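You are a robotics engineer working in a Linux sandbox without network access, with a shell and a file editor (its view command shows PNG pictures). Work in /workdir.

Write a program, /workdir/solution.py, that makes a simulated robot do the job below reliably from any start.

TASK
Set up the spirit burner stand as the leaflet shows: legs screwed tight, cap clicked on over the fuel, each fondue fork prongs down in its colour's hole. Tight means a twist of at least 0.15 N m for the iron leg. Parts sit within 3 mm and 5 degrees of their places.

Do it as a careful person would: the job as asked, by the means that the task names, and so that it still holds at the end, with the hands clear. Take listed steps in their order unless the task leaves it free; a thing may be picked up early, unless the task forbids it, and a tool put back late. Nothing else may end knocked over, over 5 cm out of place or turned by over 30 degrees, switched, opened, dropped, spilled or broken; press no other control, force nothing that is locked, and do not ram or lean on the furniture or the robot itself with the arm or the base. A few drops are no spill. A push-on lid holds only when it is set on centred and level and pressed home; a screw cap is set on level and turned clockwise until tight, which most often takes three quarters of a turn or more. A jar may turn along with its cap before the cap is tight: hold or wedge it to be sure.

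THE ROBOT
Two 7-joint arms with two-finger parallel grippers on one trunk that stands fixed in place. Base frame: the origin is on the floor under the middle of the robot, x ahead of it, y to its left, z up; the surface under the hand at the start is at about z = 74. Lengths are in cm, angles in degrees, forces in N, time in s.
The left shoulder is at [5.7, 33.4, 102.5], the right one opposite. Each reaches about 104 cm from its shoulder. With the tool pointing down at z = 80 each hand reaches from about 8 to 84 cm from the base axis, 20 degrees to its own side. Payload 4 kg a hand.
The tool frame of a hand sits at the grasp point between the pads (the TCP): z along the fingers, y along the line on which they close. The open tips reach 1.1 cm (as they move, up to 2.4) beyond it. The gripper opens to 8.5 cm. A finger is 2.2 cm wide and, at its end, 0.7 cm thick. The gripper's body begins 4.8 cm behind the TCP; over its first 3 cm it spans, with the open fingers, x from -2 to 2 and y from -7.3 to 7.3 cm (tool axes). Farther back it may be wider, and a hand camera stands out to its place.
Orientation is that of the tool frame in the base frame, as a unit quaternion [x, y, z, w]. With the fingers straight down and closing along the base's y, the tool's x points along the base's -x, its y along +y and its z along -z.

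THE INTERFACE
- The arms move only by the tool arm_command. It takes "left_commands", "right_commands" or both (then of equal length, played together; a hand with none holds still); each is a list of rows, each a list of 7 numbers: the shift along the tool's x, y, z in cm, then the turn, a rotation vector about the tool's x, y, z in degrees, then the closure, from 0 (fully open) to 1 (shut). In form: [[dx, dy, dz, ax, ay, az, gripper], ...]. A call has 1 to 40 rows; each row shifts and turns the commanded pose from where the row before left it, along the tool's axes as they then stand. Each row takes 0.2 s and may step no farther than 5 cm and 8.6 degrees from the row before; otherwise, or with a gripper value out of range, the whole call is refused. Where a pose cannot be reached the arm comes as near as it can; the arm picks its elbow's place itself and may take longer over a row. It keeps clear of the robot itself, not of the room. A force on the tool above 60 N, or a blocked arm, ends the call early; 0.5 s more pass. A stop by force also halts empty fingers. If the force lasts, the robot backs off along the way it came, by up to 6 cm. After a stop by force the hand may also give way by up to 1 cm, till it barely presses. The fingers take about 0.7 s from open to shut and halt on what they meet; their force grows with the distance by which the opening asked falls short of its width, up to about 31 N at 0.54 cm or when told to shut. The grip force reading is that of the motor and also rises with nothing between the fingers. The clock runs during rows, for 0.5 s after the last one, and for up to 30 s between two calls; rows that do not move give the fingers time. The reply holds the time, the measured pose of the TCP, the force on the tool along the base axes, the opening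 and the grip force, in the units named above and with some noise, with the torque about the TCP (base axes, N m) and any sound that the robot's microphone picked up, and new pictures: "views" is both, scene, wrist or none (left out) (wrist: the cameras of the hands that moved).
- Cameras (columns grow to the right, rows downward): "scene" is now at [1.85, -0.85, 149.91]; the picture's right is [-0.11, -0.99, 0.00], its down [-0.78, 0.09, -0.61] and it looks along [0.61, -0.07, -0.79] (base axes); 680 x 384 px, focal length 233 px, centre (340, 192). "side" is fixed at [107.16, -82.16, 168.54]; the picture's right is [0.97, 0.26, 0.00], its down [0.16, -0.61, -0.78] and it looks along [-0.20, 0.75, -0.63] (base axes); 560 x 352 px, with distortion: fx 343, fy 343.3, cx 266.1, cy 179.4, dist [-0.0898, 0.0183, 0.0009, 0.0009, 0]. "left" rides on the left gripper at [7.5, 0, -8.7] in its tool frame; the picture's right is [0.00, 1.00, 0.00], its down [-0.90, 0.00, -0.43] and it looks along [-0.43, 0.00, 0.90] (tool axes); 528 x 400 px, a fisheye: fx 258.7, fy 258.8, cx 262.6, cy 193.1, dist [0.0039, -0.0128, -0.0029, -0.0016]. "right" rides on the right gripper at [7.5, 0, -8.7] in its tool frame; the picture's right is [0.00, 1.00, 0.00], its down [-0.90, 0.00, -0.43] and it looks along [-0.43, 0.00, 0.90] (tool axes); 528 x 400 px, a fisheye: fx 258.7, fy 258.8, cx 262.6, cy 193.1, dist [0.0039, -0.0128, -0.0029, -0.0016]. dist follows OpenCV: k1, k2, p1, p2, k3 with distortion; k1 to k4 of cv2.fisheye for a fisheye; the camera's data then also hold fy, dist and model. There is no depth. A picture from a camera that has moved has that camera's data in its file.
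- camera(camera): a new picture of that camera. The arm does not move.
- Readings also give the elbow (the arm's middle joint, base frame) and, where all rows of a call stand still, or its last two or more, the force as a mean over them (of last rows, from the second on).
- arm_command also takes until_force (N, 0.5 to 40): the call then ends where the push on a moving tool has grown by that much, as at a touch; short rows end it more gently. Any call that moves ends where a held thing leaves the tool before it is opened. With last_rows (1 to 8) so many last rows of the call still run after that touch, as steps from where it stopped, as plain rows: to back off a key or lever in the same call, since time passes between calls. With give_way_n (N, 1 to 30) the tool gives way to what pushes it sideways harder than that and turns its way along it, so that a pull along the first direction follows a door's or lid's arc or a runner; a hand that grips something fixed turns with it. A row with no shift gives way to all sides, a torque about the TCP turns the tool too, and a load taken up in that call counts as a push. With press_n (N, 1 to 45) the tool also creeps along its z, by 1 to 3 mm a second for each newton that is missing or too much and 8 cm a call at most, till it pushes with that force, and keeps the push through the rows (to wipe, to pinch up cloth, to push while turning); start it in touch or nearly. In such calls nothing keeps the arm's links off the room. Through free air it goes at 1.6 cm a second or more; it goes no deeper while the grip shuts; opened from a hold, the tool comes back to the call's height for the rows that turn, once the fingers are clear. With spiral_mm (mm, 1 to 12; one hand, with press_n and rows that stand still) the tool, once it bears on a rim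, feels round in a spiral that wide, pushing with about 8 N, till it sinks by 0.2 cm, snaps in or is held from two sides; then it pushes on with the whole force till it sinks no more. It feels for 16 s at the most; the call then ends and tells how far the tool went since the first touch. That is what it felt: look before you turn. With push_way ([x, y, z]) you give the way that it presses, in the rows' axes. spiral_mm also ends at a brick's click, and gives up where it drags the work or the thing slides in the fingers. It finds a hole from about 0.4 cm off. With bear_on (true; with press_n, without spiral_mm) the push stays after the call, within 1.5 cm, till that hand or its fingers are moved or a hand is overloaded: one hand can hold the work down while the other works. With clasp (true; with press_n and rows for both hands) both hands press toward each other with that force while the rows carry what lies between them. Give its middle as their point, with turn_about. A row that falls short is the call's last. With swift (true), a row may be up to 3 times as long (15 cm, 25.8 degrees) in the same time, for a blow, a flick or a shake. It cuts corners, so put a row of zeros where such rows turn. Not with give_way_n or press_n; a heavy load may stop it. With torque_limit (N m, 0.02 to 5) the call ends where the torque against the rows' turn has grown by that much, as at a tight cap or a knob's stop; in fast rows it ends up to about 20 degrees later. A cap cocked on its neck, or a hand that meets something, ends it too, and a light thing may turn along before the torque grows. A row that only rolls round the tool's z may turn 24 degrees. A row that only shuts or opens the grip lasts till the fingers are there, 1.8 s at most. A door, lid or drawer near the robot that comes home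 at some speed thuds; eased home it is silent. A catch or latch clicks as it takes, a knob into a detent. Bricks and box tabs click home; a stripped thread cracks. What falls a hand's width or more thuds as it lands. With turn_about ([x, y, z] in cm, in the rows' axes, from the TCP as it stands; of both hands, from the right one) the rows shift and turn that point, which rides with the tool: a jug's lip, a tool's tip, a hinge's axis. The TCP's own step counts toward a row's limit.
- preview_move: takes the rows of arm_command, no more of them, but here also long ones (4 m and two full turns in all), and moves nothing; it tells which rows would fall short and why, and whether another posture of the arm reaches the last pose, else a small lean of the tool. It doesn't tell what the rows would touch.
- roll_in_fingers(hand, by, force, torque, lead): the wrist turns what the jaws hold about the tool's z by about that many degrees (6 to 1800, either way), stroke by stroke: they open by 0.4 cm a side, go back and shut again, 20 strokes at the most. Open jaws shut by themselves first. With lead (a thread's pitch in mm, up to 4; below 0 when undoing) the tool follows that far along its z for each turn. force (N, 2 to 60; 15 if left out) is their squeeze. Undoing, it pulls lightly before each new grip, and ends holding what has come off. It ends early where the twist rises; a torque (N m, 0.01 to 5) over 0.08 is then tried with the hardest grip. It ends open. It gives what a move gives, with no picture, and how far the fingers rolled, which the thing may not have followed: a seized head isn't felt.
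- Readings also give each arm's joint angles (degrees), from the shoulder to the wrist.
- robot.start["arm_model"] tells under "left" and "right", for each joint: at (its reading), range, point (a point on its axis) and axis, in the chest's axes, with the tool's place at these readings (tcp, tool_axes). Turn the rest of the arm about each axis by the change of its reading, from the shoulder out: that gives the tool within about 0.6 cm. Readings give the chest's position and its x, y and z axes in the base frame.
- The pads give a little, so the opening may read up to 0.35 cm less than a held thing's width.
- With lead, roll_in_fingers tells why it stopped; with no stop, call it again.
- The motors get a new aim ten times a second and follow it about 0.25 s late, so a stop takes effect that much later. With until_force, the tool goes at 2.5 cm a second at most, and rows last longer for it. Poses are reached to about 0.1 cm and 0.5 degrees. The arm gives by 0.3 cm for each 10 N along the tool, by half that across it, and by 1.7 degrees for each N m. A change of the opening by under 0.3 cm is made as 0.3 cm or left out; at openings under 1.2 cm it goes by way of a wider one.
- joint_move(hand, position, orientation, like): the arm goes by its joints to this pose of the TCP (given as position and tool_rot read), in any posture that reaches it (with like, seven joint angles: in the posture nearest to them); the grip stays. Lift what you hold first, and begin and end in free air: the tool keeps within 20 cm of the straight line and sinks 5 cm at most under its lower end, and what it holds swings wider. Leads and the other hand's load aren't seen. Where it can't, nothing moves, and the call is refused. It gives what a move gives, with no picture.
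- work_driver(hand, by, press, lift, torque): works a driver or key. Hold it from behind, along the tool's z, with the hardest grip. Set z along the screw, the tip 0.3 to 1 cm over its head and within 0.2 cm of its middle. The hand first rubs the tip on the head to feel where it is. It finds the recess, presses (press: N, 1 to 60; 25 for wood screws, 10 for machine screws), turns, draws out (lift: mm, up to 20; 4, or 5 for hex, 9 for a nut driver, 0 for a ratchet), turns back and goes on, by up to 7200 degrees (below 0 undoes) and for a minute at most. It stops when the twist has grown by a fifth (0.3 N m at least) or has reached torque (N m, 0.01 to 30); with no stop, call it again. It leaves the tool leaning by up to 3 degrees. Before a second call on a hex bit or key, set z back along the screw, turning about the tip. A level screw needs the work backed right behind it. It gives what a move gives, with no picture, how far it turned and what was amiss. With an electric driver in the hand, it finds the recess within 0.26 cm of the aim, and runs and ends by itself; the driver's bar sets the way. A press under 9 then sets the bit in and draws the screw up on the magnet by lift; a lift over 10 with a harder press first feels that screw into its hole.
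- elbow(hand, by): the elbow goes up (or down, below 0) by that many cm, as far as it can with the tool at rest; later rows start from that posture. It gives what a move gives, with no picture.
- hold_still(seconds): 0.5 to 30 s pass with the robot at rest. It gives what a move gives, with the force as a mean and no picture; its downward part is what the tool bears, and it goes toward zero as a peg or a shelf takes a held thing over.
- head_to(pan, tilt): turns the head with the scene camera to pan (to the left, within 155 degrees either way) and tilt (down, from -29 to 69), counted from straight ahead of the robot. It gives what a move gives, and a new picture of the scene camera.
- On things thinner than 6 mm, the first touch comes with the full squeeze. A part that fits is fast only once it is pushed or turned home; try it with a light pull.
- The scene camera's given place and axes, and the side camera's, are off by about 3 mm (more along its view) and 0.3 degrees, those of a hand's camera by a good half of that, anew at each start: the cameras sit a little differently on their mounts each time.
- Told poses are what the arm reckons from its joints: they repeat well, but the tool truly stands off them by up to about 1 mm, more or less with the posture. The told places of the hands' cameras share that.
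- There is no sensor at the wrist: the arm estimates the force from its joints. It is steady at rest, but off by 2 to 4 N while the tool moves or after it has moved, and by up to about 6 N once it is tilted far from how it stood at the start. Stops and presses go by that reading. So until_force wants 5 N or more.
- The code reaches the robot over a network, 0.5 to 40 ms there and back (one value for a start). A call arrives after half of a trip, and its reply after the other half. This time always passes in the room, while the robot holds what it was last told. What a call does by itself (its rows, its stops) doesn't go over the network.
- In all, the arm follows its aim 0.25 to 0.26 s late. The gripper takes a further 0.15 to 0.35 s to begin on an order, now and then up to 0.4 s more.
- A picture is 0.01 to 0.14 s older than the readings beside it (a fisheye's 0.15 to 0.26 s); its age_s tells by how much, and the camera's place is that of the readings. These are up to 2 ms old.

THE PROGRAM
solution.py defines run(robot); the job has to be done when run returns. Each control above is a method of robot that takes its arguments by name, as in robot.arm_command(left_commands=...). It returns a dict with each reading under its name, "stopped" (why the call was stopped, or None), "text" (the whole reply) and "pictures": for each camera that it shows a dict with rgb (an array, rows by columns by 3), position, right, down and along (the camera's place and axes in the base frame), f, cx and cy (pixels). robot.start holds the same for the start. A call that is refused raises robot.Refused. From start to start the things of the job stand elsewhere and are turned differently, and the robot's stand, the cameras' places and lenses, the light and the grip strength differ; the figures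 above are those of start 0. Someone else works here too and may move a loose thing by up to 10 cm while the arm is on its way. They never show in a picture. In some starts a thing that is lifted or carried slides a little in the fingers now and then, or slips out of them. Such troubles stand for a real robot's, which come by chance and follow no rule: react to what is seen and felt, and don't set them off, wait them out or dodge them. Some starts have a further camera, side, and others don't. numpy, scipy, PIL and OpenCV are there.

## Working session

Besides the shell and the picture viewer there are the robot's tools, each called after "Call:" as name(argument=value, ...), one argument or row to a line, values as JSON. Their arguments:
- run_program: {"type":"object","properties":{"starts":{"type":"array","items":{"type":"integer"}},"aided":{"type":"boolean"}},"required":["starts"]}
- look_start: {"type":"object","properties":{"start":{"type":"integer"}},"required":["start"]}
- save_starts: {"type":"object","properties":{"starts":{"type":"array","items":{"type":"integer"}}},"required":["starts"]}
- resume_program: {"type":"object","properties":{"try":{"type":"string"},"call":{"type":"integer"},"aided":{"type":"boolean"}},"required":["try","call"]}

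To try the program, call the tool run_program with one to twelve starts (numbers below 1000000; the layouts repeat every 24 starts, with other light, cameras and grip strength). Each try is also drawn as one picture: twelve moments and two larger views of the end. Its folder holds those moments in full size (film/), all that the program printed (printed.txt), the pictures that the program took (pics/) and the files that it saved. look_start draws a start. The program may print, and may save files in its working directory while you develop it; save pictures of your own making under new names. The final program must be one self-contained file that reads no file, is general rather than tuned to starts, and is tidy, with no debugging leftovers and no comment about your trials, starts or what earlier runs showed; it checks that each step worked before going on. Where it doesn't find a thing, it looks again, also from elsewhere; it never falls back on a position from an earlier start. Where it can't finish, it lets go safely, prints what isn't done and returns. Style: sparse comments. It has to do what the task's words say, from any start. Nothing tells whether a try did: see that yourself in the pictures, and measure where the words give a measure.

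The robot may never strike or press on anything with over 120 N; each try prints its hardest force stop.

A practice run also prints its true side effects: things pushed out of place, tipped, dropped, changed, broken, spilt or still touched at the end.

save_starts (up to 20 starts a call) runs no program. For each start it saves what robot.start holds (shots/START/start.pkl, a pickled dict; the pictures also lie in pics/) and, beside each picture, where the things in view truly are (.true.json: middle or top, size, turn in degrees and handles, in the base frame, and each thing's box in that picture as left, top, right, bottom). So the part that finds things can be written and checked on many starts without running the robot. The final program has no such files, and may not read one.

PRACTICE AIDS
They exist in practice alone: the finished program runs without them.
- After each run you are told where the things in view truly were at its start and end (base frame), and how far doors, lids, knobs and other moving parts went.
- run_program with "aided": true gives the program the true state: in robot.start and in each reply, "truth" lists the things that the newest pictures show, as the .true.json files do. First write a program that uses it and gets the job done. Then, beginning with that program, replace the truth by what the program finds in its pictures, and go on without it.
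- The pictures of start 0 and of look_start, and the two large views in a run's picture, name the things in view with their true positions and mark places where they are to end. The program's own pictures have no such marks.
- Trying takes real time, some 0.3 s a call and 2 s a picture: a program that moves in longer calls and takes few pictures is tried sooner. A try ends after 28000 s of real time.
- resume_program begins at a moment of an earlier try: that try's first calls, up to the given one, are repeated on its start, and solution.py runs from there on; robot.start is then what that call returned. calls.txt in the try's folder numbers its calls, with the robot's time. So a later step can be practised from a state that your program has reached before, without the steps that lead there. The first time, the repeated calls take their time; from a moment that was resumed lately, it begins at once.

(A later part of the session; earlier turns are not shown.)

```bash
cd /workdir && cat src/a_base.py src/b_arm.py src/e_parts.py
```

```text
"""Sets up the spirit burner stand: cup, fuel, cap, legs, pot ring, caquelon, forks."""
import copy
import itertools

import cv2
import numpy as np
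from scipy import ndimage
from scipy.sparse.csgraph import dijkstra
from scipy.spatial.transform import Rotation

X, Y, UP = np.eye(3)
DOWN = np.diag([-1.0, 1.0, -1.0])
HANDS = ("left", "right")
TABLE = 74.0


def vec(*values):
    return np.array(values, float)


def norm(v):
    return np.linalg.norm(v, axis=-1)


def unit(v):
    v = np.asarray(v, float)
    return v / np.maximum(norm(v), 1e-9)[..., None]


def turn(axis, degrees):
    return Rotation.from_rotvec(unit(axis) * np.radians(degrees)).as_matrix()


def heading(degrees):
    a = np.radians(degrees)
    return np.stack([np.cos(a), np.sin(a), 0 * a], -1)


def bearing(v):
    return np.degrees(np.arctan2(v[1], v[0]))


def wrap(degrees, period=360.0):
    return (degrees + period / 2) % period - period / 2


def between(a, b):
    return np.degrees(np.arccos(np.clip(unit(a) @ unit(b), -1, 1)))


def at_height(p, z):
    return vec(p[0], p[1], z)


def align(a, b):
    """The shortest turn that takes direction a to direction b."""
    axis = np.cross(a, b)
    return turn(axis if norm(axis) > 1e-9 else np.cross(a, [0.6, 0.8, 0.01]), between(a, b))


class Pose:
    def __init__(self, p, R=np.eye(3)):
        self.p, self.R = np.array(p, float), np.array(R, float)

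    def __matmul__(self, other):
        if isinstance(other, Pose):
            return Pose(self.p + self.R @ other.p, self.R @ other.R)
        return self.p + np.asarray(other, float) @ self.R.T

    def __add__(self, shift):
        return Pose(self.p + shift, self.R)

    def inverse(self):
        return Pose(-self.R.T @ self.p, self.R.T)

    def back(self, distance):
        return self + -distance * self.z

    def about(self, point, R):
        return Pose(point + R @ (self.p - point), R @ self.R)

    def twist_to(self, other):
        return Rotation.from_matrix(self.R.T @ other.R).as_rotvec(degrees=True)

    def toward(self, other, part):
        R = Rotation.from_rotvec(self.twist_to(other) * part, degrees=True).as_matrix()
        return Pose(self.p + (other.p - self.p) * part, self.R @ R)

    @property
    def z(self):
        return self.R[:, 2]

    @property
    def yaw(self):
        return bearing(self.R[:, 0])


def flat(p, yaw=0.0):
    return Pose(p, turn(UP, yaw))


def tool_axes(yaw, tilt=0.0):
    """Fingers down, the camera looking toward yaw; tilt swings the fingers that way too."""
    return turn(UP, yaw) @ turn(Y, -tilt) @ DOWN


class Failed(Exception):
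    pass


class Kinematics:
    """The arm's chain, reckoned from its straight posture."""

    def __init__(self, model, chest):
        self.low, self.high = np.array(model["range"], float).T
        self.axes = unit(model["axis"]) @ chest.R.T
        self.points = chest @ model["point"]
        self.tcp = chest @ model["tcp"]
        self.tool = Rotation.from_matrix(chest.R @ np.array(model["tool_axes"]).T).as_matrix()
        points, axes, tcp, tool = self.forward(-np.array([model["at"]], float))
        self.points, self.axes, self.tcp, self.tool = points[0], axes[0], tcp[0], tool[0]
        self.wrist_in_tool = self.tool.T @ (self.points[5] - self.tcp)
        a, b = self.axes[4], self.axes[5]
        self.wrist_frame = np.array([unit(np.cross(b, a)), unit(np.cross(a, np.cross(b, a))), a]).T

    def chain(self, q):
        R = np.broadcast_to(np.eye(3), (len(q), 3, 3))
        t = np.zeros((len(q), 3))
        points, axes = [], []
        for j in range(q.shape[1]):
            points.append(t + R @ self.points[j])
            axes.append(R @ self.axes[j])
            R = R @ Rotation.from_rotvec(np.radians(q[:, j, None]) * self.axes[j]).as_matrix()
            t = points[-1] - R @ self.points[j]
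        return np.stack(points, 1), np.stack(axes, 1), t, R

    def forward(self, q):
        points, axes, t, R = self.chain(q)
        return points, axes, t + R @ self.tcp, R @ self.tool

    def inverse(self, p, R, swivel, flip):
        """Joint angles for many poses at a given third joint and wrist side, and which exist."""
        wrist = p + R @ self.wrist_in_tool
        d = wrist - self.points[1]
        upper, fore = norm(self.points[3] - self.points[1]), norm(self.points[5] - self.points[3])
        span = np.clip(norm(d), 20, upper + fore - 0.2)
        bend = np.arccos((span ** 2 - upper ** 2 - fore ** 2) / (2 * upper * fore))
        q = np.zeros((len(p), 4))
        q[:, 2], q[:, 3] = swivel, np.degrees(bend)
        _, _, t, F = self.chain(q)
        w = t + F @ self.points[5] - self.points[1]
        lean = np.arccos(np.clip(d[:, 2] / np.hypot(w[:, 0], w[:, 2]), -1, 1))
        q[:, 1] = np.degrees(lean - np.arctan2(w[:, 0], w[:, 2]))
        out = np.arctan2(w[:, 1], np.hypot(w[:, 0], w[:, 2]) * np.sin(lean))
        q[:, 0] = np.degrees(np.arctan2(d[:, 1], d[:, 0]) - out) * np.sign(self.axes[0, 2])
        free = [0, 1, 3]
        for _ in range(5):
            points, axes, t, F = self.chain(q)
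            w = t + F @ self.points[5]
            miss = wrist - w
            J = np.cross(axes[:, free], w[:, None] - points[:, free])
            step = np.linalg.solve(J @ J.transpose(0, 2, 1) + 0.5 * np.eye(3), J @ miss[..., None])
            q[:, free] += np.clip(np.degrees(step[..., 0]), -10, 10)
        M = self.wrist_frame.T @ F.transpose(0, 2, 1) @ R @ self.tool.T @ self.wrist_frame
        side = np.where(flip, -1.0, 1.0)
        rest = np.degrees([np.arctan2(side * M[:, 1, 2], side * M[:, 0, 2]),
                           side * np.arccos(np.clip(M[:, 2, 2], -1, 1)),
                           np.arctan2(side * M[:, 2, 1], -side * M[:, 2, 0])]).T
        q = wrap(np.c_[q, rest])
        return q, norm(miss) < 0.3

    def margin(self, q):
        return np.minimum(q - self.low, self.high - q)




BLUISH, REDDISH, ORANGE = vec(-1, 0, 1), vec(1, -1.25, 0), vec(1, -0.5, -1)
TINTS = {"red": vec(0.6, -1, 0), "yellow": vec(0.3, 0.4, -1), "green": vec(-1, 1, 0), "blue": vec(-1, 0, 1)}


def lying(p, yaw):
    return Pose(p, turn(UP, yaw) @ turn(Y, 90))


def pinch(point, yaw, tilt, width, floor):
    """The tool pose whose fingers close over the point and reach down to the floor height."""
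    lean = np.sin(np.radians(tilt))
    tips = at_height(point, floor + 1.1 * abs(lean)) + 0.9 * lean * heading(yaw)
    return Pose(tips, tool_axes(yaw, tilt)).back(finger_tip(width))


class Hold:
    """Grips, in a part's frame, on a place of this width; the fingers open to gape around it."""

    def __init__(self, pose, width, gape, grasps):
        self.width, self.gape = width, gape
        self.grips = [pose.inverse() @ tool for tool, _ in grasps]
        self.costs = np.array([cost for _, cost in grasps])


class Thing:
    """Something on the table. Its origin is the middle of its foot; symmetry is a turn that leaves it the same."""
    solids, looks, outline, farthest, symmetry = (), (), None, 100, 360
    pivot, slant, slack = vec(0, 0, 0), 8, vec(0.8, 0.8, 0, 0, 0, 6)

    def __init__(self, name):
        self.name, self.pose, self.home = name, None, None
        self.sure, self.hints, self.refuted, self.spoilt = False, [], [], []
        self.skin = np.concatenate([solid.skin() for solid in self.solids])
        self.middle = (self.skin.min(0) + self.skin.max(0)) / 2
        self.radius = norm(self.skin - self.middle).max()

    @property
    def centre(self):
        return self.pose @ self.middle

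    def look_for(self, pose):
        return min(self.looks, key=lambda look: abs(look.stance.z[2] - pose.z[2]))

    def alike(self, a, b):
        """Whether two roughly found poses agree."""
        look = self.look_for(a)
        pivot, level = look.stance.inverse() @ look.pivot, look.stance.R[0]
        turned = wrap(bearing(a.R @ level) - bearing(b.R @ level), look.period)
        return norm(a @ pivot - b @ pivot) < 3 and abs(turned) < 20 and abs(a.z[2] - b.z[2]) < 0.5

    def is_at(self, pose):
        return self.pose is not None and self.alike(pose, self.pose)

    def turned_right(self, pose, view):
        return pose

    def nearest(self, pose):
        """The same upright place, turned as near to the known pose as the symmetry allows."""
        if min(pose.z[2], self.pose.z[2]) < 0.7:
            return pose
        return pose @ flat([0, 0, 0], self.symmetry * round(wrap(self.pose.yaw - pose.yaw) / self.symmetry))

    def holds(self, pose, fine):
        """A fine hold is one that serves to fit the part, any other only to move it."""
        pose = self.levelled(pose)
        return [Hold(pose, self.width, self.gape, self.grasps(pose, fine))]

    def levelled(self, pose):
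        return pose.about(pose @ self.pivot, align(pose.z, UP if pose.z[2] > 0.7 else pose.z * [1, 1, 0]))


class Board(Thing):
    """Its origin lies under the burner's seat, its x points to the fork block."""
    plate = Solid([-9.93, -9.45, 0], [17.45, 9.45, 2], bevel=0.15)
    block = Solid([12.5, -8.2, 2], [16.5, 8.2, 7])
    seat = drum(3.05, 2, 2.7)
    studs = 6.4 * heading(vec(90, 210, 330)) + 2 * UP
    solids = (plate, block, seat, *(drum(0.235, 2, 2.8, stud[:2]) for stud in studs))
    holes = {colour: vec(14.5, 4 * i - 6, 7.05) for i, colour in enumerate(TINTS)}
    width, gape, play, pivot = 6.1, 8.4, 2.0, vec(5, 0, 2)
    discs = [patch(colour, around(0.8, 7, 6, hole[:2])) for colour, hole in holes.items()]
    border = [patch("cork", lattice([-9.1, -5, 0, 5], [-8.6, 8.6], [2])),
              patch("wood", np.r_[lattice([-9, -4, 1, 6], [-11.8, 11.8], [1]), lattice([-12.3], [-8, 0, 8], [1])])]
    looks = [Look([patch("cork", np.r_[around(4.5, 2), around(8.3, 2, 20)])], discs[2:] + border, turn=5, step=1.0),
             Look(discs[:1], discs[1:] + 3 * border[:1] + border[1:], pivot=holes["red"], turn=6)]

    def outline(self, eye):
        low = [self.plate.outline(eye, DARK, 1.0), self.seat.outline(eye, (DARK, BLUISH)),
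               wall(circle(2.58, 2.7, (DARK, BLUISH), count=48, inward=True), 0.7, eye),
               *(stud.outline(eye, (BRIGHT, BLUISH)) for stud in self.solids[3:])]
        discs = [circle(1.35, 7.05, TINTS[colour], hole[:2], 24) for colour, hole in self.holes.items()]
        holes = [circle(0.47, 7.05, DARK, hole[:2], 12) for hole in self.holes.values()]
        return np.concatenate([unhidden(np.concatenate(low), eye, [self.block]), *discs, *holes])

    def grasps(self, pose, fine):
        return [(pinch(pose.p, yaw, tilt, self.width, pose.p[2] + 2.1), abs(tilt) / 30)
                for yaw in range(0, 360, 15) for tilt in (0, 12, -12, 24, -24, 36, -36)]


class Leaflet(Thing):
    """Its origin is the middle of the sheet's lower edge, its x points to the reader."""
    sheet = Solid([-0.6, -21, 0], [0.2, 21, 29.9], R=turn(Y, -27))
    solids = (sheet, Solid([-19.5, -21, 0], [-7, 21, 12]), Solid([-7, -21, 0], [0, 21, 0.6]))
    farthest = 112
    across, lean = np.linspace(-20, 20, 7), turn(Y, -27).T
    looks = [Look([patch("grey", around(3, 0, 6, (-9.5, 0)))],
                  [patch("grey", lattice([0], across, [1, 4, 10, 16]) @ lean, X),
                   patch("grey", lattice([0], across, [22, 28.5]) @ lean, X),
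                   patch("ground", lattice([1.5, 3.5], across, [0])),
                   patch("ground", lattice([0], [-22.5, 22.5], [1, 3, 5]) @ lean)], pivot=(-9.5, 0, 0), turn=8, step=2.5),
             Look([patch("grey", around(5, 0, 8, (-9.5, 0)))],
                  [patch("grey", lattice([-18.5, -12, -5], across, [0.3]), -X),
                   patch("ground", lattice([-20.5, 5], across, [0])),
                   patch("ground", lattice([-18, -13, -8], [-22.5, 22.5], [0]))], pivot=(-9.5, 0, 0), turn=8, step=2.5)]


class Rest(Thing):
    solids = (Solid([-8.5, -8.5, 0], [8.5, 8.5, 1.55]),)
    looks = [Look([patch("pine", np.r_[around(3, 0.6, 8), around(6, 0.6)])],
                  [patch("pine", lattice([-7, -3.5, 0, 3.5, 7], [-8, -4.2, 0, 4.2, 8], [0.6])),
                   patch("wood", np.r_[lattice([-10, 10], [-8, -4.2, 0, 4.2, 8], [0.3]),
                                       lattice([-8, -4, 0, 4, 8], [-10, 10], [0.3])])], period=90, step=1.0)]


class Part(Thing):
    """A thing to be fitted. Steady and sliding say how far it may shift and turn between the fingers."""
    symmetry, play, tolerance = 0.1, 1.6, 0.4
    steady, sliding = vec(0.015, 0.05, 0.1, 0.2, 0.15, 0.2), vec(0.15, 0.1, 0.8, 0.5, 8, 0.5)

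    def laid(self, spot):
        """The poses in which it may be put down at a spot on the table."""
        return self.stood(spot)

    def stood(self, spot):
        return [flat(spot, yaw) for yaw in range(0, 360, 30)]

    def trued(self, pose, view, pads):
        return pose

    def places(self, goal):
        return [goal @ flat([0, 0, 0], yaw) for yaw in range(0, 360, max(15, self.symmetry))]


class Round(Part):
    grip_floor, slant, slack = 0.3, 30, vec(0.8, 0.8, 0, 0, 0, 0)

    def grasps(self, pose, fine):
        tilts = (0, 12, -12) if fine else (0, 12, -12, 24, -24, 36, -36, 45, -45)
        floor = pose.p[2] + (self.grip_floor if fine else 0.3)
        return [(pinch(pose.p, yaw, tilt, self.width, floor), abs(tilt) / (8 if fine else 30))
                for yaw in range(0, 360, 15) for tilt in tilts]


class Cup(Round):
    solids = (drum(2.5, 0, 2.35),)
    width, gape, grip_floor, pivot = 4.9, 7.2, 0.95, 2 * UP
    looks = [Look([patch("copper", np.r_[around(2, 2.4), around(1, 2.4, 6)]), patch("ground", around(4.3, 1.2, 16))])]

    def outline(self, eye):
        tones = (REDDISH, BRIGHT, DARK)
        rim = circle(2.5, 2.35, tones, count=48)
        return np.r_[self.solids[0].outline(eye, tones), rim[facing(rim, eye) > 0], circle(2.16, 2.35, tones, count=48)]


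class Tin(Round):
    solids = (drum(2.05, 0, 2.8),)
    width, gape, grip_floor, pivot = 4.1, 6.4, 1.5, 2.8 * UP
    looks = [Look([patch("gel", np.r_[around(1.4, 2.8), around(0.6, 2.8, 4)]), patch("ground", around(4, 2, 16))])]

    def outline(self, eye):
        return circle(1.85, 2.8, BLUISH, count=60)


class Cap(Round):
    solids = (drum(2.85, 0, 2.2),)
    width, gape, pivot = 5.7, 7.8, 2.2 * UP
    looks = [Look([patch("grey", around(2.3, 2.2, 16)), patch("hole", around(0.25, 2.2, 3)),
                   patch("ground", around(4.4, 1.4, 16))])]

    def outline(self, eye):
        tones = (BLUISH, BRIGHT, DARK)
        rim = circle(2.85, 2.2, tones, count=60)
        return np.r_[self.solids[0].outline(eye, tones), rim[facing(rim, eye) > 0],
                     wall(circle(0.755, 2.2, tones, count=24, inward=True), 0.27, eye)]


class Ring(Part):
    solids = (drum(7.8, 0, 0.82), drum(5.6, 0.82, 1.5))
    width, gape, symmetry = 4.05, 6.2, 120
    steady, sliding = vec(0.05, 0.1, 0.1, 1.5, 0.5, 0.5), vec(0.3, 0.15, 0.5, 6, 6, 3)
    holes = Board.studs - 1.18 * UP
    looks = [Look([patch("iron", np.r_[around(7.2, 1, 24), around(4.5, 1, 16)]), patch("ground", around(2.3, 0.5)),
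                   patch("ground", around(9, 0.5, 24))], step=1.0)]

    def outline(self, eye):
        found = [self.solids[0].outline(eye, (DARK, BLUISH), 0.5),
                 wall(circle(3.75, 0.82, (DARK, BLUISH), count=48, inward=True), 0.82, eye)]
        for hole in self.holes:
            rim, slope = circle(0.42, 0.82, (DARK, BLUISH), hole[:2], 20, True), (eye - hole) / (eye - hole)[2]
            found.append(wall(rim, 0.82, eye)[np.abs(rim[:, 6:8] @ slope[:2]) >= slope[:2] @ slope[:2]])
        return np.concatenate(found)

    def turned_right(self, pose, view):
        """The pose turned so that its holes lie where they show."""
        pixels = [view.project(pose @ around(radius, 0.6, 360)) for radius in (6.4, 5.75, 7.1)]
        hole, inner, outer = (view.sample(view.rgb, ring) for ring in pixels)
        odd = np.minimum(norm(hole - inner), norm(hole - outer)) * np.all([view.sees(ring) for ring in pixels], 0)
        odd = np.sqrt(ndimage.gaussian_filter1d(odd, 2, mode="wrap")).reshape(3, 120).sum(0)
        return pose @ flat([0, 0, 0], wrap(np.argmax(odd) - 90, 120))

    def grasps(self, pose, fine):
        """Across the flat, with one of the holes under the camera."""
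        found = []
        for hole, side, off, tilt in itertools.product((90, 210, 330), (1, -1), (60, 45, 75, 30), (0, 12, -12, 24, -24)):
            way = pose.yaw + hole + side * off
            tool = pinch(pose.p + 5.78 * heading(way), way + 90 * side, tilt, self.width, pose.p[2] + 0.12)
            found.append((tool, abs(tilt) / (8 if fine else 30) + abs(off - 60) / 40))
        return found


class Pot(Part):
    """Its x points along the handle."""
    solids = (drum(6.42, 0, 6.2), Solid([6, -1.2, 3.7], [13.4, 1.2, 6.8]))
    width, gape, symmetry, pivot = 0.48, 3.4, 360, 6 * UP
    steady, sliding = vec(0.05, 0.1, 0.1, 2, 0.5, 1), vec(0.3, 0.15, 0.6, 6, 8, 4)
    looks = [Look([patch("orange", around(6.17, 6.2, 24)), patch("cream", np.r_[around(5, 6.2), around(2.5, 6.2, 6)]),
                   patch("orange", around(6.3, 4, 24), around(1, -0.25, 24))],
                  [patch("orange", lattice([9, 10, 11, 12, 12.8], [-0.6, 0.6], [5.4]))], turn=8, step=0.8)]

    def outline(self, eye):
        root, end = vec(7.5, 0, 4.83), vec(12.8, 0, 5.5)
        aside = unit(np.cross(end - root, eye - root))
        handle = np.concatenate([segment(root + 0.98 * out, end + 1.19 * out, out, ORANGE, 0.3) for out in (aside, -aside)])
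        rim = circle(6.4, 6.18, ORANGE, count=90)
        return np.r_[circle(5.92, 6.18, vec(-0.6, 0.5, 0.5), count=90), unhidden(handle, eye, self.solids[:1]),
                     rim[(facing(rim, eye) < -0.05) & (rim[:, 0] < 6)]]

    def grasps(self, pose, fine):
        """On the rim, best with the handle in the camera's sight."""
        found = []
        for way, side, tilt in itertools.product(range(60, 301, 15), (1, -1), (0, 12, -12, 24, -24)):
            tool = pinch(pose @ (6.15 * heading(way)), pose.yaw + way + 90 * side, tilt, self.width, pose.p[2] + 3.8)
            found.append((tool, abs(tilt) / (10 if fine else 30) + (0 if 50 < side * wrap(way) < 125 else 1.5)))
        return found


class Leg(Part):
    solids = (drum(1.24, 0, 1.2), drum(0.56, 1.2, 5), drum(1.25, 5, 6.85), drum(0.7, 6.85, 8.5), drum(0.3, 8.5, 9.4))
    shape = Lathe((1.24, 0), (1.24, 0.95), (0.555, 1.57), (0.555, 4.98), (1.05, 4.98), (1.24, 5.2), (1.24, 6.6),
                  (1.0, 6.85), (0.555, 6.85), (0.7, 8.48), (0.31, 8.48), (0.31, 9.18), (0.1, 9.4))
    width, gape, pivot, slant = 2.48, 4.8, 4.7 * UP, 30
    looks = [Look([patch("brass", around(0.6, 5.95, 4))],
                  [patch("iron", lattice([0], [-0.7, 0, 0.7], [0.6])), patch("iron", lattice([0], [0], [2, 3, 4.1, 8])),
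                   patch("ground", np.r_[lattice([0], [-2, 2], [2.6, 3.8, 9]), lattice([0], [0], [-1.8, 10.8])])],
                  lying([0, 0, TABLE + 1.25], 0), (0, 0, 5.95)),
             Look([patch("brass", around(1, 6.4, 8)), patch("iron", around(0.8, 0.8, 6)),
                   patch("iron", lattice([0], [0], [2, 3, 4, 8, 8.7])), patch("ground", around(3.2, 0, 12))])]

    def outline(self, eye):
        edges, behind = self.shape.outline(eye, DARK)
        brass, on_brass = (np.abs(z - 5.92) < 0.95 for z in (edges[:, 2], behind))
        edges[brass, 9:] = np.tile([0.2, 0, -1], 3)
        return edges[(behind < 0) | on_brass & ~brass]

    def laid(self, spot):
        return [lying(spot + 1.25 * UP - 5 * heading(yaw), yaw) @ flat([0, 0, 0], roll)
                for yaw in range(0, 360, 30) for roll in (0, 24, -24)]

    def holds(self, pose, fine):
        """A lying leg can also be taken by its stem, with the hand leaning across it."""
        if fine or pose.z[2] > 0.7:
            return super().holds(pose, fine)
        pose = self.levelled(pose)
        stem, grasps = pose @ (3.3 * UP), []
        for roll, side in itertools.product((0, 14, -14, 21, -21, 27, -27, 31, -31), (0, 180)):
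            beyond = (1.1 - 1.8 * abs(np.sin(np.radians(roll)))) / np.cos(np.radians(roll))
            tool = Pose(stem, turn(pose.z, roll) @ tool_axes(bearing(pose.z) + side))
            grasps.append((tool.back(finger_tip(1.1) - beyond), 1 + (roll / 15) ** 2))
        return [*super().holds(pose, fine), Hold(pose, 1.1, 2.1, grasps)]

    def grasps(self, pose, fine):
        collar = pose @ (5.95 * UP)
        if pose.z[2] > 0.7:
            return [(Pose(collar, tool_axes(yaw, tilt)).back(1.4), abs(tilt) / 30)
                    for yaw in range(0, 360, 15) for tilt in ((0,) if fine else (0, 15, -15, 30, -30, 45, -45))]
        yaw, found = bearing(pose.z), []
        for tilt, side in itertools.product((45, 35, 25) if fine else range(-45, 46, 15), (0, 1)):
            tool = pinch(collar, yaw + 180 * side, tilt * (2 * side - 1), self.width, collar[2] - 1.1)
            found.append((tool, abs(tilt - 40 * fine) / 30))
        return found


class Fork(Part):
    """Its origin is between the points of the prongs, its z runs to the handle."""
    handle = Solid([-0.55, -0.55, 13], [0.55, 0.55, 22], bevel=0.1)
    solids = (handle, Solid([-0.2, -0.4, 0], [0.2, 0.4, 13]))
    width, gape, play, tolerance = 1.1, 3.0, 1.1, 2.5
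    pivot, sliding = 17.5 * UP, vec(0.06, 0.1, 0.8, 0.5, 0.5, 0.5)

    def __init__(self, colour):
        super().__init__(colour + " fork")
        self.colour = colour
        self.looks = [Look([patch(colour, [0, 0, 17.5])],
                           [patch(colour, lattice([0], [0], np.linspace(13.4, 21.6, 9))),
                            patch("ground", np.r_[lattice([0], [-1.5, 1.5], [14, 17.5, 21]), lattice([0], [0], [23.2])])],
                           lying([0, 0, TABLE + 0.55], 0), self.pivot, 180, 6, 0.5)]

    def outline(self, eye):
        shaft = unhidden(wire(2.8 * UP, 12.6 * UP, 0.42, eye), eye, [self.handle])
        handle = self.handle.outline(eye, TINTS[self.colour], 0.25)
        ends = handle[np.abs(handle[:, 5]) < 0.5]
        return np.r_[handle, ends, ends, shaft]

    def turned_right(self, pose, view):
        """The lying pose, or its reverse about the handle if the shaft shows on the other side."""
        def shaft_seen(turned):
            trials = (pose.about(pose @ self.pivot, turn(UP, turned + off)) for off in range(-6, 7))
            return max(np.median(edge_profiles(view, wire(3 * UP, 12 * UP, 0.42, trial.inverse() @ view.pose.p),
                                               trial, 2)[3], 0).max() for trial in trials)

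        return pose.about(pose @ self.pivot, turn(UP, max((0, 180), key=shaft_seen)))

    def prongs(self, pose, view):
        """The point, in the fork's frame, between the points of the prongs as they show, and how plainly they do."""
        ys, zs = np.arange(-30, 31) * 0.025, np.arange(-120, 220) * 0.05
        pixels = view.project(pose @ lattice([0], ys, zs)).reshape(len(ys), len(zs), 2)
        strip = ndimage.gaussian_filter(view.sample(view.rgb, pixels), (1, 1.5, 0))

        def contrast(odd, colour):
            return np.tanh(10 * np.maximum(odd, 0) / (colour.mean(2) + 25)) * view.sees(pixels)[24:37]

        def line(at):
            left, middle, right = (strip[24 + at + k:37 + at + k] for k in (-9, 0, 9))
            return contrast(np.minimum(norm(middle - left), norm(middle - right)) - norm(left - right) / 3, middle)

        def mean(shown, first, last):
            return np.mean([np.roll(shown, -k, 1) for k in range(first, last)], 0)

        pair, gap = (np.sqrt(line(-12) * line(12)) + line(-12) + line(12)) / 3, strip[24:37]
        ends = mean(pair, -2, 10) - mean(pair, -14, -2) + mean(pair, 34, 46) - mean(pair, 49, 61)
        crotch = contrast(norm(mean(gap, 43, 46) - mean(gap, 47, 50)) / 4, gap)
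        score = mean(pair, -2, 46) + 0.3 * ends + 0.2 * crotch
        likely = score - 0.8 * np.tanh((zs / 1.5) ** 2)
        near = np.exp(30 * (likely - likely.max()))
        i, j = ndimage.center_of_mass(near * (near > 0.1))
        return vec(0, ys[24] + 0.025 * i, zs[0] + 0.05 * j), score[round(i), round(j)]

    def trued(self, pose, view, pads):
        """The pose swung about the pads so that the prongs lie where they show."""
        seen, plain = self.prongs(pose, view)
        if plain < 0.6 or not view.sees(view.project(pose @ [[0, 0, -0.3], [0, 0, 2.3]])).all():
            return pose
        eye, arm = view.pose.p, pose.p - pads.p
        ray = unit(pose @ seen - eye)
        nearest = eye + ray * (ray @ (pads.p - eye)) - pads.p
        return pose.about(pads.p, align(arm, nearest + ray * np.sqrt(max(arm @ arm - nearest @ nearest, 0))))

    @property
    def stands(self):
        return self.pose.z[2] > 0.7

    @property
    def slant(self):
        return 45 if self.stands else 8

    def laid(self, spot):
        return [lying(spot + 0.55 * UP - 13 * heading(yaw), yaw) for yaw in range(0, 360, 30)]

    def stood(self, spot):
        return []

    def grasps(self, pose, fine):
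        """A fine one leans toward the prongs, so that they stay in the camera's sight."""
        point, yaw = pose @ (15.8 * UP), bearing(pose.z)
        if fine:
            floor = max(point[2] - 1.1, TABLE + 0.1)
            return [(pinch(point, yaw, -tilt, self.width, floor), abs(tilt - 45) / 15) for tilt in (50, 45, 40)]
        return [(pinch(point, yaw + side, tilt, self.width, point[2] - 0.42), abs(tilt) / 30)
                for tilt in range(-45, 46, 15) for side in (0, 180)]


class World:
    def __init__(self):
        self.board, self.leaflet, self.rest = Board("board"), Leaflet("leaflet"), Rest("fork rest")
        self.cup, self.tin, self.cap = Cup("burner cup"), Tin("fuel tin"), Cap("burner cap")
        self.legs = [Leg(f"leg {number}") for number in (1, 2, 3)]
        self.ring, self.pot = Ring("pot ring"), Pot("caquelon")
        self.forks = [Fork(colour) for colour in Board.holes]
        self.parts = [self.cup, self.tin, self.cap, *self.legs, self.ring, self.pot, *self.forks]
        self.things = [self.board, self.leaflet, self.rest, *self.parts]
        self.low, self.high = vec(14, -90), vec(112, 90)

    def known(self, skip=()):
        return [thing for thing in self.things if thing.pose is not None and thing not in skip]

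    def put(self, thing, pose):
        """Sets a thing's pose; the fitted parts go along with the board."""
        thing.pose = pose
        if thing.home is not None:
            thing.home = self.board.pose.inverse() @ pose
        for part in self.parts:
            if thing is self.board and part.home is not None:
                part.pose = pose @ part.home

    def room(self, points, radii, skip=(), most=4.0):
        """The gap between each set of spheres and the things, up to most."""
        shape = points.shape[:-1]
        points, radii = points.reshape(-1, 3), np.broadcast_to(radii, shape).ravel()
        gap = np.full(len(points), most)
        low = np.flatnonzero(points[:, 2] - radii < TABLE + 28 + most)
        points, radii = points[low], radii[low]
        for thing in self.known(skip):
            near = np.flatnonzero(((points - thing.centre) ** 2).sum(1) < (thing.radius + radii + most) ** 2)
            for solid in set(thing.solids) - set(skip) if len(near) else ():
                gap[low[near]] = np.minimum(gap[low[near]], solid.distance(thing.pose, points[near]) - radii[near])
        return gap.reshape(shape).min(-1)

    def in_sight(self, points, eye, skip=()):
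        seen = np.ones(len(points), bool)
        for thing in self.known([self.rest, *skip]):
            for solid in thing.solids:
                seen &= ~solid.crossing(thing.pose, points, eye)[0]
        return seen
```

```bash
cd /workdir && cat src/f_plan.py src/g_arm.py
```

```text
SWIVELS = (-30, -5, -55, -80, 20)
TRUNK = (Solid([-25, -17, 0], [9, 17, 165]), drum(7, 0, 109, (6, 33.3)), drum(7, 0, 109, (6, -33.3)))
PALM = np.array([(0, y, -6.8, 2.3) for y in (-1, 1)]
                + [(x, y, -10.4, 3.3) for x in (-2.7, 1.3) for y in (-1.6, 1.6)]
                + [(x, 0, -10.4, 2.9) for x in (5.5, 8)]
                + [(x, y, -15.2, 3.5) for x in (2, 5) for y in (-2.2, 2.2)]
                + [(0, 0, -15, 5), (0, 0, -19.5, 5.2), (0, 0, -24, 5.5)])
ROUGH_HAND = np.array([(0, 0, -3, 6.5), (2, 0, -12, 9), (0, 0, -22, 7)])


def hand_spheres(opening, load=None):
    """Rows of x, y, z and radius in the tool frame: both fingers, the palm and what is held."""
    half, tip = opening / 2, finger_tip(opening)
    finger = np.array([(x, half + 0.38, tip - z, 0.38) for x in (-0.85, 0, 0.85) for z in (0.28, 1.4, 2.7)]
                      + [(0, half + 0.8, tip - 1.7, 0.7), (0, half + 0.9, tip - 3.1, 0.8),
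                         (-0.8, half + 1, tip - 4.8, 1.3), (0.8, half + 1, tip - 4.8, 1.3),
                         (0, half + 2, tip - 5.2, 1.5), (0, half / 2 + 3.3, -6.3, 2.1)])
    held = np.zeros((0, 4)) if load is None else np.c_[load.in_tool @ load.part.skin, 0 * load.part.skin[:, 0]]
    return np.concatenate([finger, finger * [1, -1, 1, 1], PALM, held])


def carried(spheres, p, R):
    return p[..., None, :] + spheres[:, :3] @ np.swapaxes(R, -1, -2)


class Load:
    def __init__(self, part, in_tool, hold):
        self.part, self.in_tool, self.hold = part, in_tool, hold


class Planner:
    """Finds postures and ways for one arm among the things and past the other arm."""

    def __init__(self, hand, chain, world):
        self.chain, self.world = chain, world
        side = 1 if hand == "left" else -1
        self.parked = self.like(Pose([34, 56 * side, 107], tool_axes(100 * side)), vec(0, 0, -30, 0, 0, 90, 0))

    def pose(self, q):
        _, _, p, R = self.chain.forward(q[None])
        return Pose(p[0], R[0])

    def like(self, pose, q):
        """The joint angles for a pose in the same posture as q."""
        return self.chain.inverse(pose.p[None], pose.R[None], q[2], q[5] < 0)[0][0]

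    def links(self, q):
        """Spheres along the upper arm, forearm and hand, and the tool's pose."""
        joints, _, p, R = self.chain.forward(q)
        shoulder, elbow, wrist = (joints[:, None, j] for j in (1, 3, 5))
        upper = shoulder + (elbow - shoulder) * vec(0.3, 0.55, 0.8, 1)[:, None]
        fore = elbow + (wrist - elbow) * vec(0.25, 0.5, 0.75, 1)[:, None]
        radii = np.r_[8, 8, 8, 8.5, 7, 7, 7, 7.5, ROUGH_HAND[:, 3]]
        return np.concatenate([upper, fore, carried(ROUGH_HAND, p, R)], 1), radii, p, R

    def arm_room(self, q, others):
        points, radii, p, R = self.links(q)
        gap = self.world.room(points[:, 2:8], radii[2:8])
        for solid in TRUNK:
            gap = np.minimum(gap, (solid.distance(HERE, points[:, 5:]) - radii[5:]).min(1))
        gap = np.minimum(gap, (points[:, :8, 2] - radii[:8]).min(1) - TABLE - 4)
        own = norm(points[:, 8:, None] - points[:, None, :2]) - radii[8:, None] - radii[:2]
        other = norm(points[:, :, None] - others[:, :3]) - radii[:, None] - others[:, 3]
        return np.min([gap, own.min((1, 2)), other.min((1, 2)) - 1], 0), p, R

    def hand_room(self, p, R, spheres, skip, most=4.0):
        points = carried(spheres, p, R)
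        return self.world.room(points, spheres[:, 3], skip, most), (points[..., 2] - spheres[:, 3]).min(-1) - TABLE

    def postures(self, runs, hands, others, near, skip=()):
        """The cost and the first joint angles of the best posture that lasts through each run of poses.

        Hands gives, for each pose of a run, the hand's spheres and the room that they need.
        """
        p, R = (np.array([[getattr(pose, key) for pose in run] for run in runs]) for key in "pR")
        cost, best = np.full(len(runs), np.inf), np.zeros((len(runs), 7))
        span = norm(p + R @ self.chain.wrist_in_tool - self.chain.points[1])
        live = np.flatnonzero(((span > 25) & (span < 72.7)).all(1))
        tight = np.zeros(len(runs))
        for i, (spheres, need) in enumerate(hands):
            gap, height = self.hand_room(p[live, i], R[live, i], spheres, skip)
            tight[live] = np.maximum(tight[live], 0.6 / (0.3 + np.maximum(gap - need, 0)))
            live = live[(gap >= need) & (height > -0.05)]
        for swivel, flip in itertools.product(SWIVELS if len(live) else (), (False, True)):
            q, exact = self.chain.inverse(p[live].reshape(-1, 3), R[live].reshape(-1, 3, 3), swivel, flip)
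            q, exact = q.reshape(len(live), -1, 7), exact.reshape(len(live), -1).all(1)
            margin, bend = self.chain.margin(q).min((1, 2)), np.abs(q[..., 5]).min(1)
            good = np.flatnonzero(exact & (margin > 3) & (bend > 12) & (np.ptp(q, axis=1).max(1) < 45))
            if not len(good):
                continue
            gap = self.arm_room(q[good].reshape(-1, 7), others)[0].reshape(len(good), -1).min(1)
            price = (12 / margin[good] + 12 / bend[good] + abs(swivel + 30) / 60 + 0.4 * flip + tight[live[good]]
                     + joint_distance(q[good, 0], near) / 200 + np.where(gap > 0.5, 1 / (0.5 + np.abs(gap)), np.inf))
            better = price < cost[live[good]]
            cost[live[good[better]]], best[live[good[better]]] = price[better], q[good[better], 0]
        return cost, best


class Roadmap:
    """Ways between two postures, through postures around them; each link is checked when first needed."""

    def __init__(self, planner, start, goal, opening, load, others):
        self.planner, self.spheres, self.load, self.others = planner, hand_spheres(opening, load), load, others
        self.nodes, self.known = np.array([start, goal]), {}
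        self.at_ends, self.ends = self.measures(self.nodes)
        self.wanted = vec(10, 1, 3 if load else 9, self.at_ends[:, 3].min() - 6)

    def measures(self, q):
        """The hand's and the arm's room, the height over the table and how level the load is; the tool's place."""
        arm_gap, p, R = self.planner.arm_room(q, self.others)
        gap, height = self.planner.hand_room(p, R, self.spheres, [self.load.part] if self.load else [], 10.0)
        lean = np.zeros(len(q))
        if self.load and isinstance(self.load.part, (Round, Ring, Pot)):
            lean = np.degrees(np.arccos(np.clip((R @ self.load.in_tool.z)[:, 2], -1, 1)))
        return np.c_[gap, arm_gap, height, -lean], p

    def room(self, q):
        """The hand's room in each posture, 0 in a bad one; less is asked near the ends."""
        found, p = self.measures(q)
        ramps = self.at_ends + vec(-0.3, -0.3, -0.3, 99) + vec(0.12, 0.05, 0.3, 0) * norm(p[:, None] - self.ends)[..., None]
        enough = found >= np.minimum(self.wanted, ramps.min(1))
        return np.where(enough[:, 0], 10, found[:, 0]) * enough[:, 1:].all(1)

    def add(self, p, R, swivel, flip):
        chain = self.planner.chain
        q, exact = chain.inverse(p, R, swivel, flip)
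        q = q[exact & (chain.margin(q).min(1) > 3) & (np.abs(q[:, 5]) > 8) & (np.abs(p[:, 1]) < 64)]
        self.nodes = np.r_[self.nodes, q[self.room(q) > 1] if len(q) else q]

    def add_exits(self, q):
        """Postures above one, and back along its fingers."""
        pose = self.planner.pose(q)
        p = np.array([pose.back(back).p + up * UP for back in (0, 6, 12) for up in (0, 4, 9, 15, 22, 30)][1:])
        self.add(p, np.broadcast_to(pose.R, (len(p), 3, 3)), q[2], q[5] < 0)

    def scatter(self, count, rng):
        """Postures above and around the straight way between the ends."""
        start, goal = self.nodes[:2]
        a, b = self.planner.pose(start), self.planner.pose(goal)
        part, turned = np.clip(rng.uniform(-0.3, 1.3, count) + rng.normal(0, 0.15, (2, count)), 0, 1)
        wild = (rng.random(count) < 0.6) * rng.random(count)
        p = a.p + part[:, None] * (b.p - a.p) + wild[:, None] * rng.normal(0, 14, (count, 3)) * [1, 1, 0]
        p[:, 2] = np.minimum(p[:, 2] + 34 * rng.random(count) ** 2, 122)
        R = np.where((rng.random(count) < 0.5)[:, None, None],
                     a.R @ Rotation.from_rotvec(turned[:, None] * a.twist_to(b), degrees=True).as_matrix(),
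                     self.planner.chain.forward(start + turned[:, None] * (goal - start))[3])
        R = Rotation.from_rotvec((wild ** 2 * rng.uniform(-4, 4, count))[:, None] * UP).as_matrix() @ R
        swivel = start[2] + part * (goal[2] - start[2]) + wild * rng.normal(0, 25, count)
        self.add(p, R, swivel, np.where(rng.random(count) < part, goal[5], start[5]) < 0)

    def shortest(self, least):
        """The corners of the shortest way with that much room, or None."""
        length = joint_distance(self.nodes[:, None], self.nodes)
        length = 12 + length + length ** 2 / 300
        length[:, self.room(self.nodes) < least] = np.inf
        for (i, j), room in self.known.items():
            length[i, j] = length[j, i] = length[i, j] if room >= least else np.inf
        for _ in range(60):
            before = dijkstra(length, indices=1, return_predecessors=True)[1]
            if before[0] < 0:
                break
            way = [0]
            while way[-1] != 1:
                way.append(before[way[-1]])
            for i, j in zip(way, way[1:]):
                if (i, j) not in self.known:
                    self.known[i, j] = self.room(joint_line(*self.nodes[[i, j]])).min()
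                if self.known[i, j] < least:
                    length[i, j] = length[j, i] = np.inf
                    near = joint_distance(self.nodes[:, None], self.nodes[[i, j]]) < 25
                    length[np.ix_(near[:, 0], near[:, 1])] += 5
                    length[np.ix_(near[:, 1], near[:, 0])] += 5
                    break
            else:
                return self.nodes[way]
        return None

    def tightened(self, way, least):
        for i in [*range(1, len(way) - 1)] * 2:
            direct = joint_line(way[i - 1], way[i + 1])
            pull = direct[np.argmin(joint_distance(direct, way[i]))] - way[i]
            for corner in way[i] + vec(0.7, 0.45, 0.2)[:, None] * pull:
                if self.room(np.r_[joint_line(way[i - 1], corner), joint_line(corner, way[i + 1])]).min() >= least:
                    way[i] = corner
                    break
        return way

    def stops(self, way):
        """Postures along the way, the closer together the less room there is: a long swing strays."""
        found = []
        for q in map(joint_line, way, way[1:]):
            stride = 6 + 5 * np.clip((self.measures(q)[0][:, :3] + [0, 6, 0]).min(1), 0, 10)
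            done = np.r_[0, np.cumsum(joint_distance(q[0], q[1]) / stride[1:])]
            parts = np.interp(np.linspace(0, done[-1], int(done[-1]) + 2)[1:], done, np.linspace(0, 1, len(q)))
            found += list(q[0] + parts[:, None] * (q[-1] - q[0]))
        return found

    def route(self, rng, planned=()):
        """The postures to pass through, those planned if they still serve; none if no way is found."""
        way = [self.nodes[0], *planned]
        if planned and self.room(np.concatenate(list(map(joint_line, way, way[1:])))).min() > 1.2:
            return planned
        self.add_exits(self.nodes[0])
        self.add_exits(self.nodes[1])
        for least, count in ((4, 100), (4, 200), (3, 200), (2, 200), (2, 200), (1.5, 300), (1.2, 300)):
            self.scatter(count, rng)
            way = self.shortest(least)
            if way is not None:
                return self.stops(self.tightened(way, least))
        return []


def joint_distance(a, b):
    return norm((a - b) * [1, 1, 0.6, 0.8, 0.5, 0.6, 0.35])


def joint_line(a, b):
    return np.linspace(a, b, int(joint_distance(a, b) / 1.5) + 3)


class Slipped(Failed):
    pass


class Link:
    """The robot, with its newest readings."""

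    def __init__(self, robot):
        self.robot, self.readings, self.sounds = robot, dict(robot.start), []

    def call(self, control, **arguments):
        try:
            reply = getattr(self.robot, control)(**arguments)
        except self.robot.Refused as refusal:
            raise Failed(f"{control} was refused: {refusal}") from None
        self.readings.update(reply)
        if reply.get("heard"):
            self.sounds.append(str(reply["heard"]))
        return reply


GRIPPER_EDGES = np.concatenate([
    segment(np.multiply(a, mirror), np.multiply(b, mirror), np.multiply(out, mirror), DARK, norm(np.subtract(a, b)) / 5.5)
    for mirror in ((1, 1, 1), (1, -1, 1))
    for a, b, out in (((0.7, -4.26, 1.04), (-0.4, -4.26, 1.04), Y), ((-1.01, -4.26, 0.16), (-1.02, -4.26, -2.05), Y),
                      ((0.86, -5.48, -0.26), (0.78, -5.54, -1.92), -Y), ((1.27, -7.28, -4.52), (1.23, -7.09, -6.33), -Y),
                      ((1.93, -2.75, -5.18), (1.97, -2.27, -5.74), Y), ((1.92, -3.51, -6.04), (1.9, -2.88, -6.79), -Y),
                      ((-1.08, -6.04, -5.06), (-1.1, -5.87, -6.39), Y), ((1.36, -1.31, -5.07), (1.36, -0.79, -5.07), UP),
                      ((1.35, -0.53, -5.12), (1.39, -0.13, -5.25), UP))])


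class Arm:
    def __init__(self, hand, link, world):
        start = link.readings
        chest = Pose(start["chest position"], np.array(start["chest axes"]).T)
        self.hand, self.link, self.world = hand, link, world
        self.planner = Planner(hand, Kinematics(start["arm_model"][hand], chest), world)
        self.other, self.load = None, None
        self.closure = 1 - min(self.opening / 8.5, 1)
        self.mount, self.own_views = MOUNT, []
        self.rng = np.random.default_rng(1)

    def read(self, name):
        return np.array(self.link.readings[f"{self.hand}_{name}"], float)

    @property
    def pose(self):
        return Pose(self.read("position"), Rotation.from_quat(self.read("tool_rot")).as_matrix())

    @property
    def joints(self):
        return self.read("joint angles")

    @property
    def opening(self):
        return float(self.read("opening"))

    @property
    def is_parked(self):
        return joint_distance(self.joints, self.planner.parked) < 15

    def spheres(self, joints=None):
        points, radii, _, _ = self.planner.links((self.joints if joints is None else joints)[None])
        return np.c_[points[0], radii]

    def call(self, control, **arguments):
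        reply = self.link.call(control, **arguments)
        if self.load:
            part = self.load.part
            if self.opening < 0.6 * self.load.hold.width - 0.1:
                self.load, part.sure = None, False
                raise Slipped(f"the {part.name} slipped out of the fingers")
            part.pose = self.pose @ self.load.in_tool
        return reply

    def rows(self, rows, **options):
        rows = [[*map(float, row), float(self.closure)] for row in rows]
        for first in range(0, len(rows), 40):
            reply = self.call("arm_command", **{f"{self.hand}_commands": rows[first:first + 40]}, **options)
            if reply["stopped"]:
                break
        return reply

    def line(self, goal, step=2.0, **options):
        """Moves straight; tells whether it was stopped on the way."""
        start = self.pose
        twist, shift = start.twist_to(goal), goal.p - start.p
        count = int(max(norm(shift) / step, norm(twist) / 6)) + 1
        rows = [[*start.toward(goal, i / count).R.T @ shift / count, *twist / count] for i in range(count)]
        return bool(self.rows(rows, **options)["stopped"])

    def settle(self, goal):
        """Works off what the last move left over; tells whether the tool bears on something."""
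        free = self.read("force")
        for _ in range(4):
            if norm(goal.p - self.pose.p) < 0.025 and norm(self.pose.twist_to(goal)) < 0.15:
                break
            self.line(goal)
            if norm(self.read("force") - free) > 9:
                return True
        return False

    def grip(self, opening):
        self.closure = float(np.clip(1 - opening / 8.5, 0, 1))
        self.rows(np.zeros((2, 6)))

    def release(self, opening):
        self.load = None
        self.grip(opening)

    def travel(self, goal, planned=()):
        """Goes to these joint angles by a free way; where a swing fails, by another."""
        for attempt in range(4):
            if joint_distance(self.joints, goal) < 0.3:
                return
            way = Roadmap(self.planner, self.joints, goal, self.opening, self.load, self.other.spheres()).route(self.rng, planned)
            planned = ()
            try:
                if not way:
                    raise Failed(f"the {self.hand} arm finds no free way")
                for stop in way:
                    for q in np.linspace(self.joints, stop, attempt + 2)[1:]:
                        self.swing(q)
                return
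            except Failed as trouble:
                if isinstance(trouble, Slipped) or attempt == 3:
                    raise

    def swing(self, q):
        pose = self.planner.pose(q)
        reply = self.call("joint_move", hand=self.hand, position=pose.p.tolist(), like=q.tolist(),
                          orientation=Rotation.from_matrix(pose.R).as_quat().tolist())
        if reply["stopped"]:
            raise Failed(f"the {self.hand} arm was stopped: {reply['stopped']}")

    def park(self):
        if not self.is_parked:
            self.travel(self.planner.parked)

    def look(self):
        self.call("hold_still", seconds=0.5)
        picture = self.call("camera", camera=self.hand)["pictures"][self.hand]
        if self.opening > 8.45 and len(self.own_views) < 8:
            self.calibrate(picture)
        return View(picture, self.mount, self.opening)

    def calibrate(self, picture):
        """Finds how the camera sits on the hand from the open gripper's outline."""
        view = View(picture)
        view.pose = MOUNT
        self.own_views.append(view)
        slack = [0.25, 0.25, 0.3, 0.2, 0.2, 0.2]
        fit = Fit(self.own_views, lambda eye: GRIPPER_EDGES, HERE, slack, (18, 10, 5, 3, 2), HERE)
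        if fit.score > 0.5:
            self.mount = fit.pose.inverse() @ MOUNT
```

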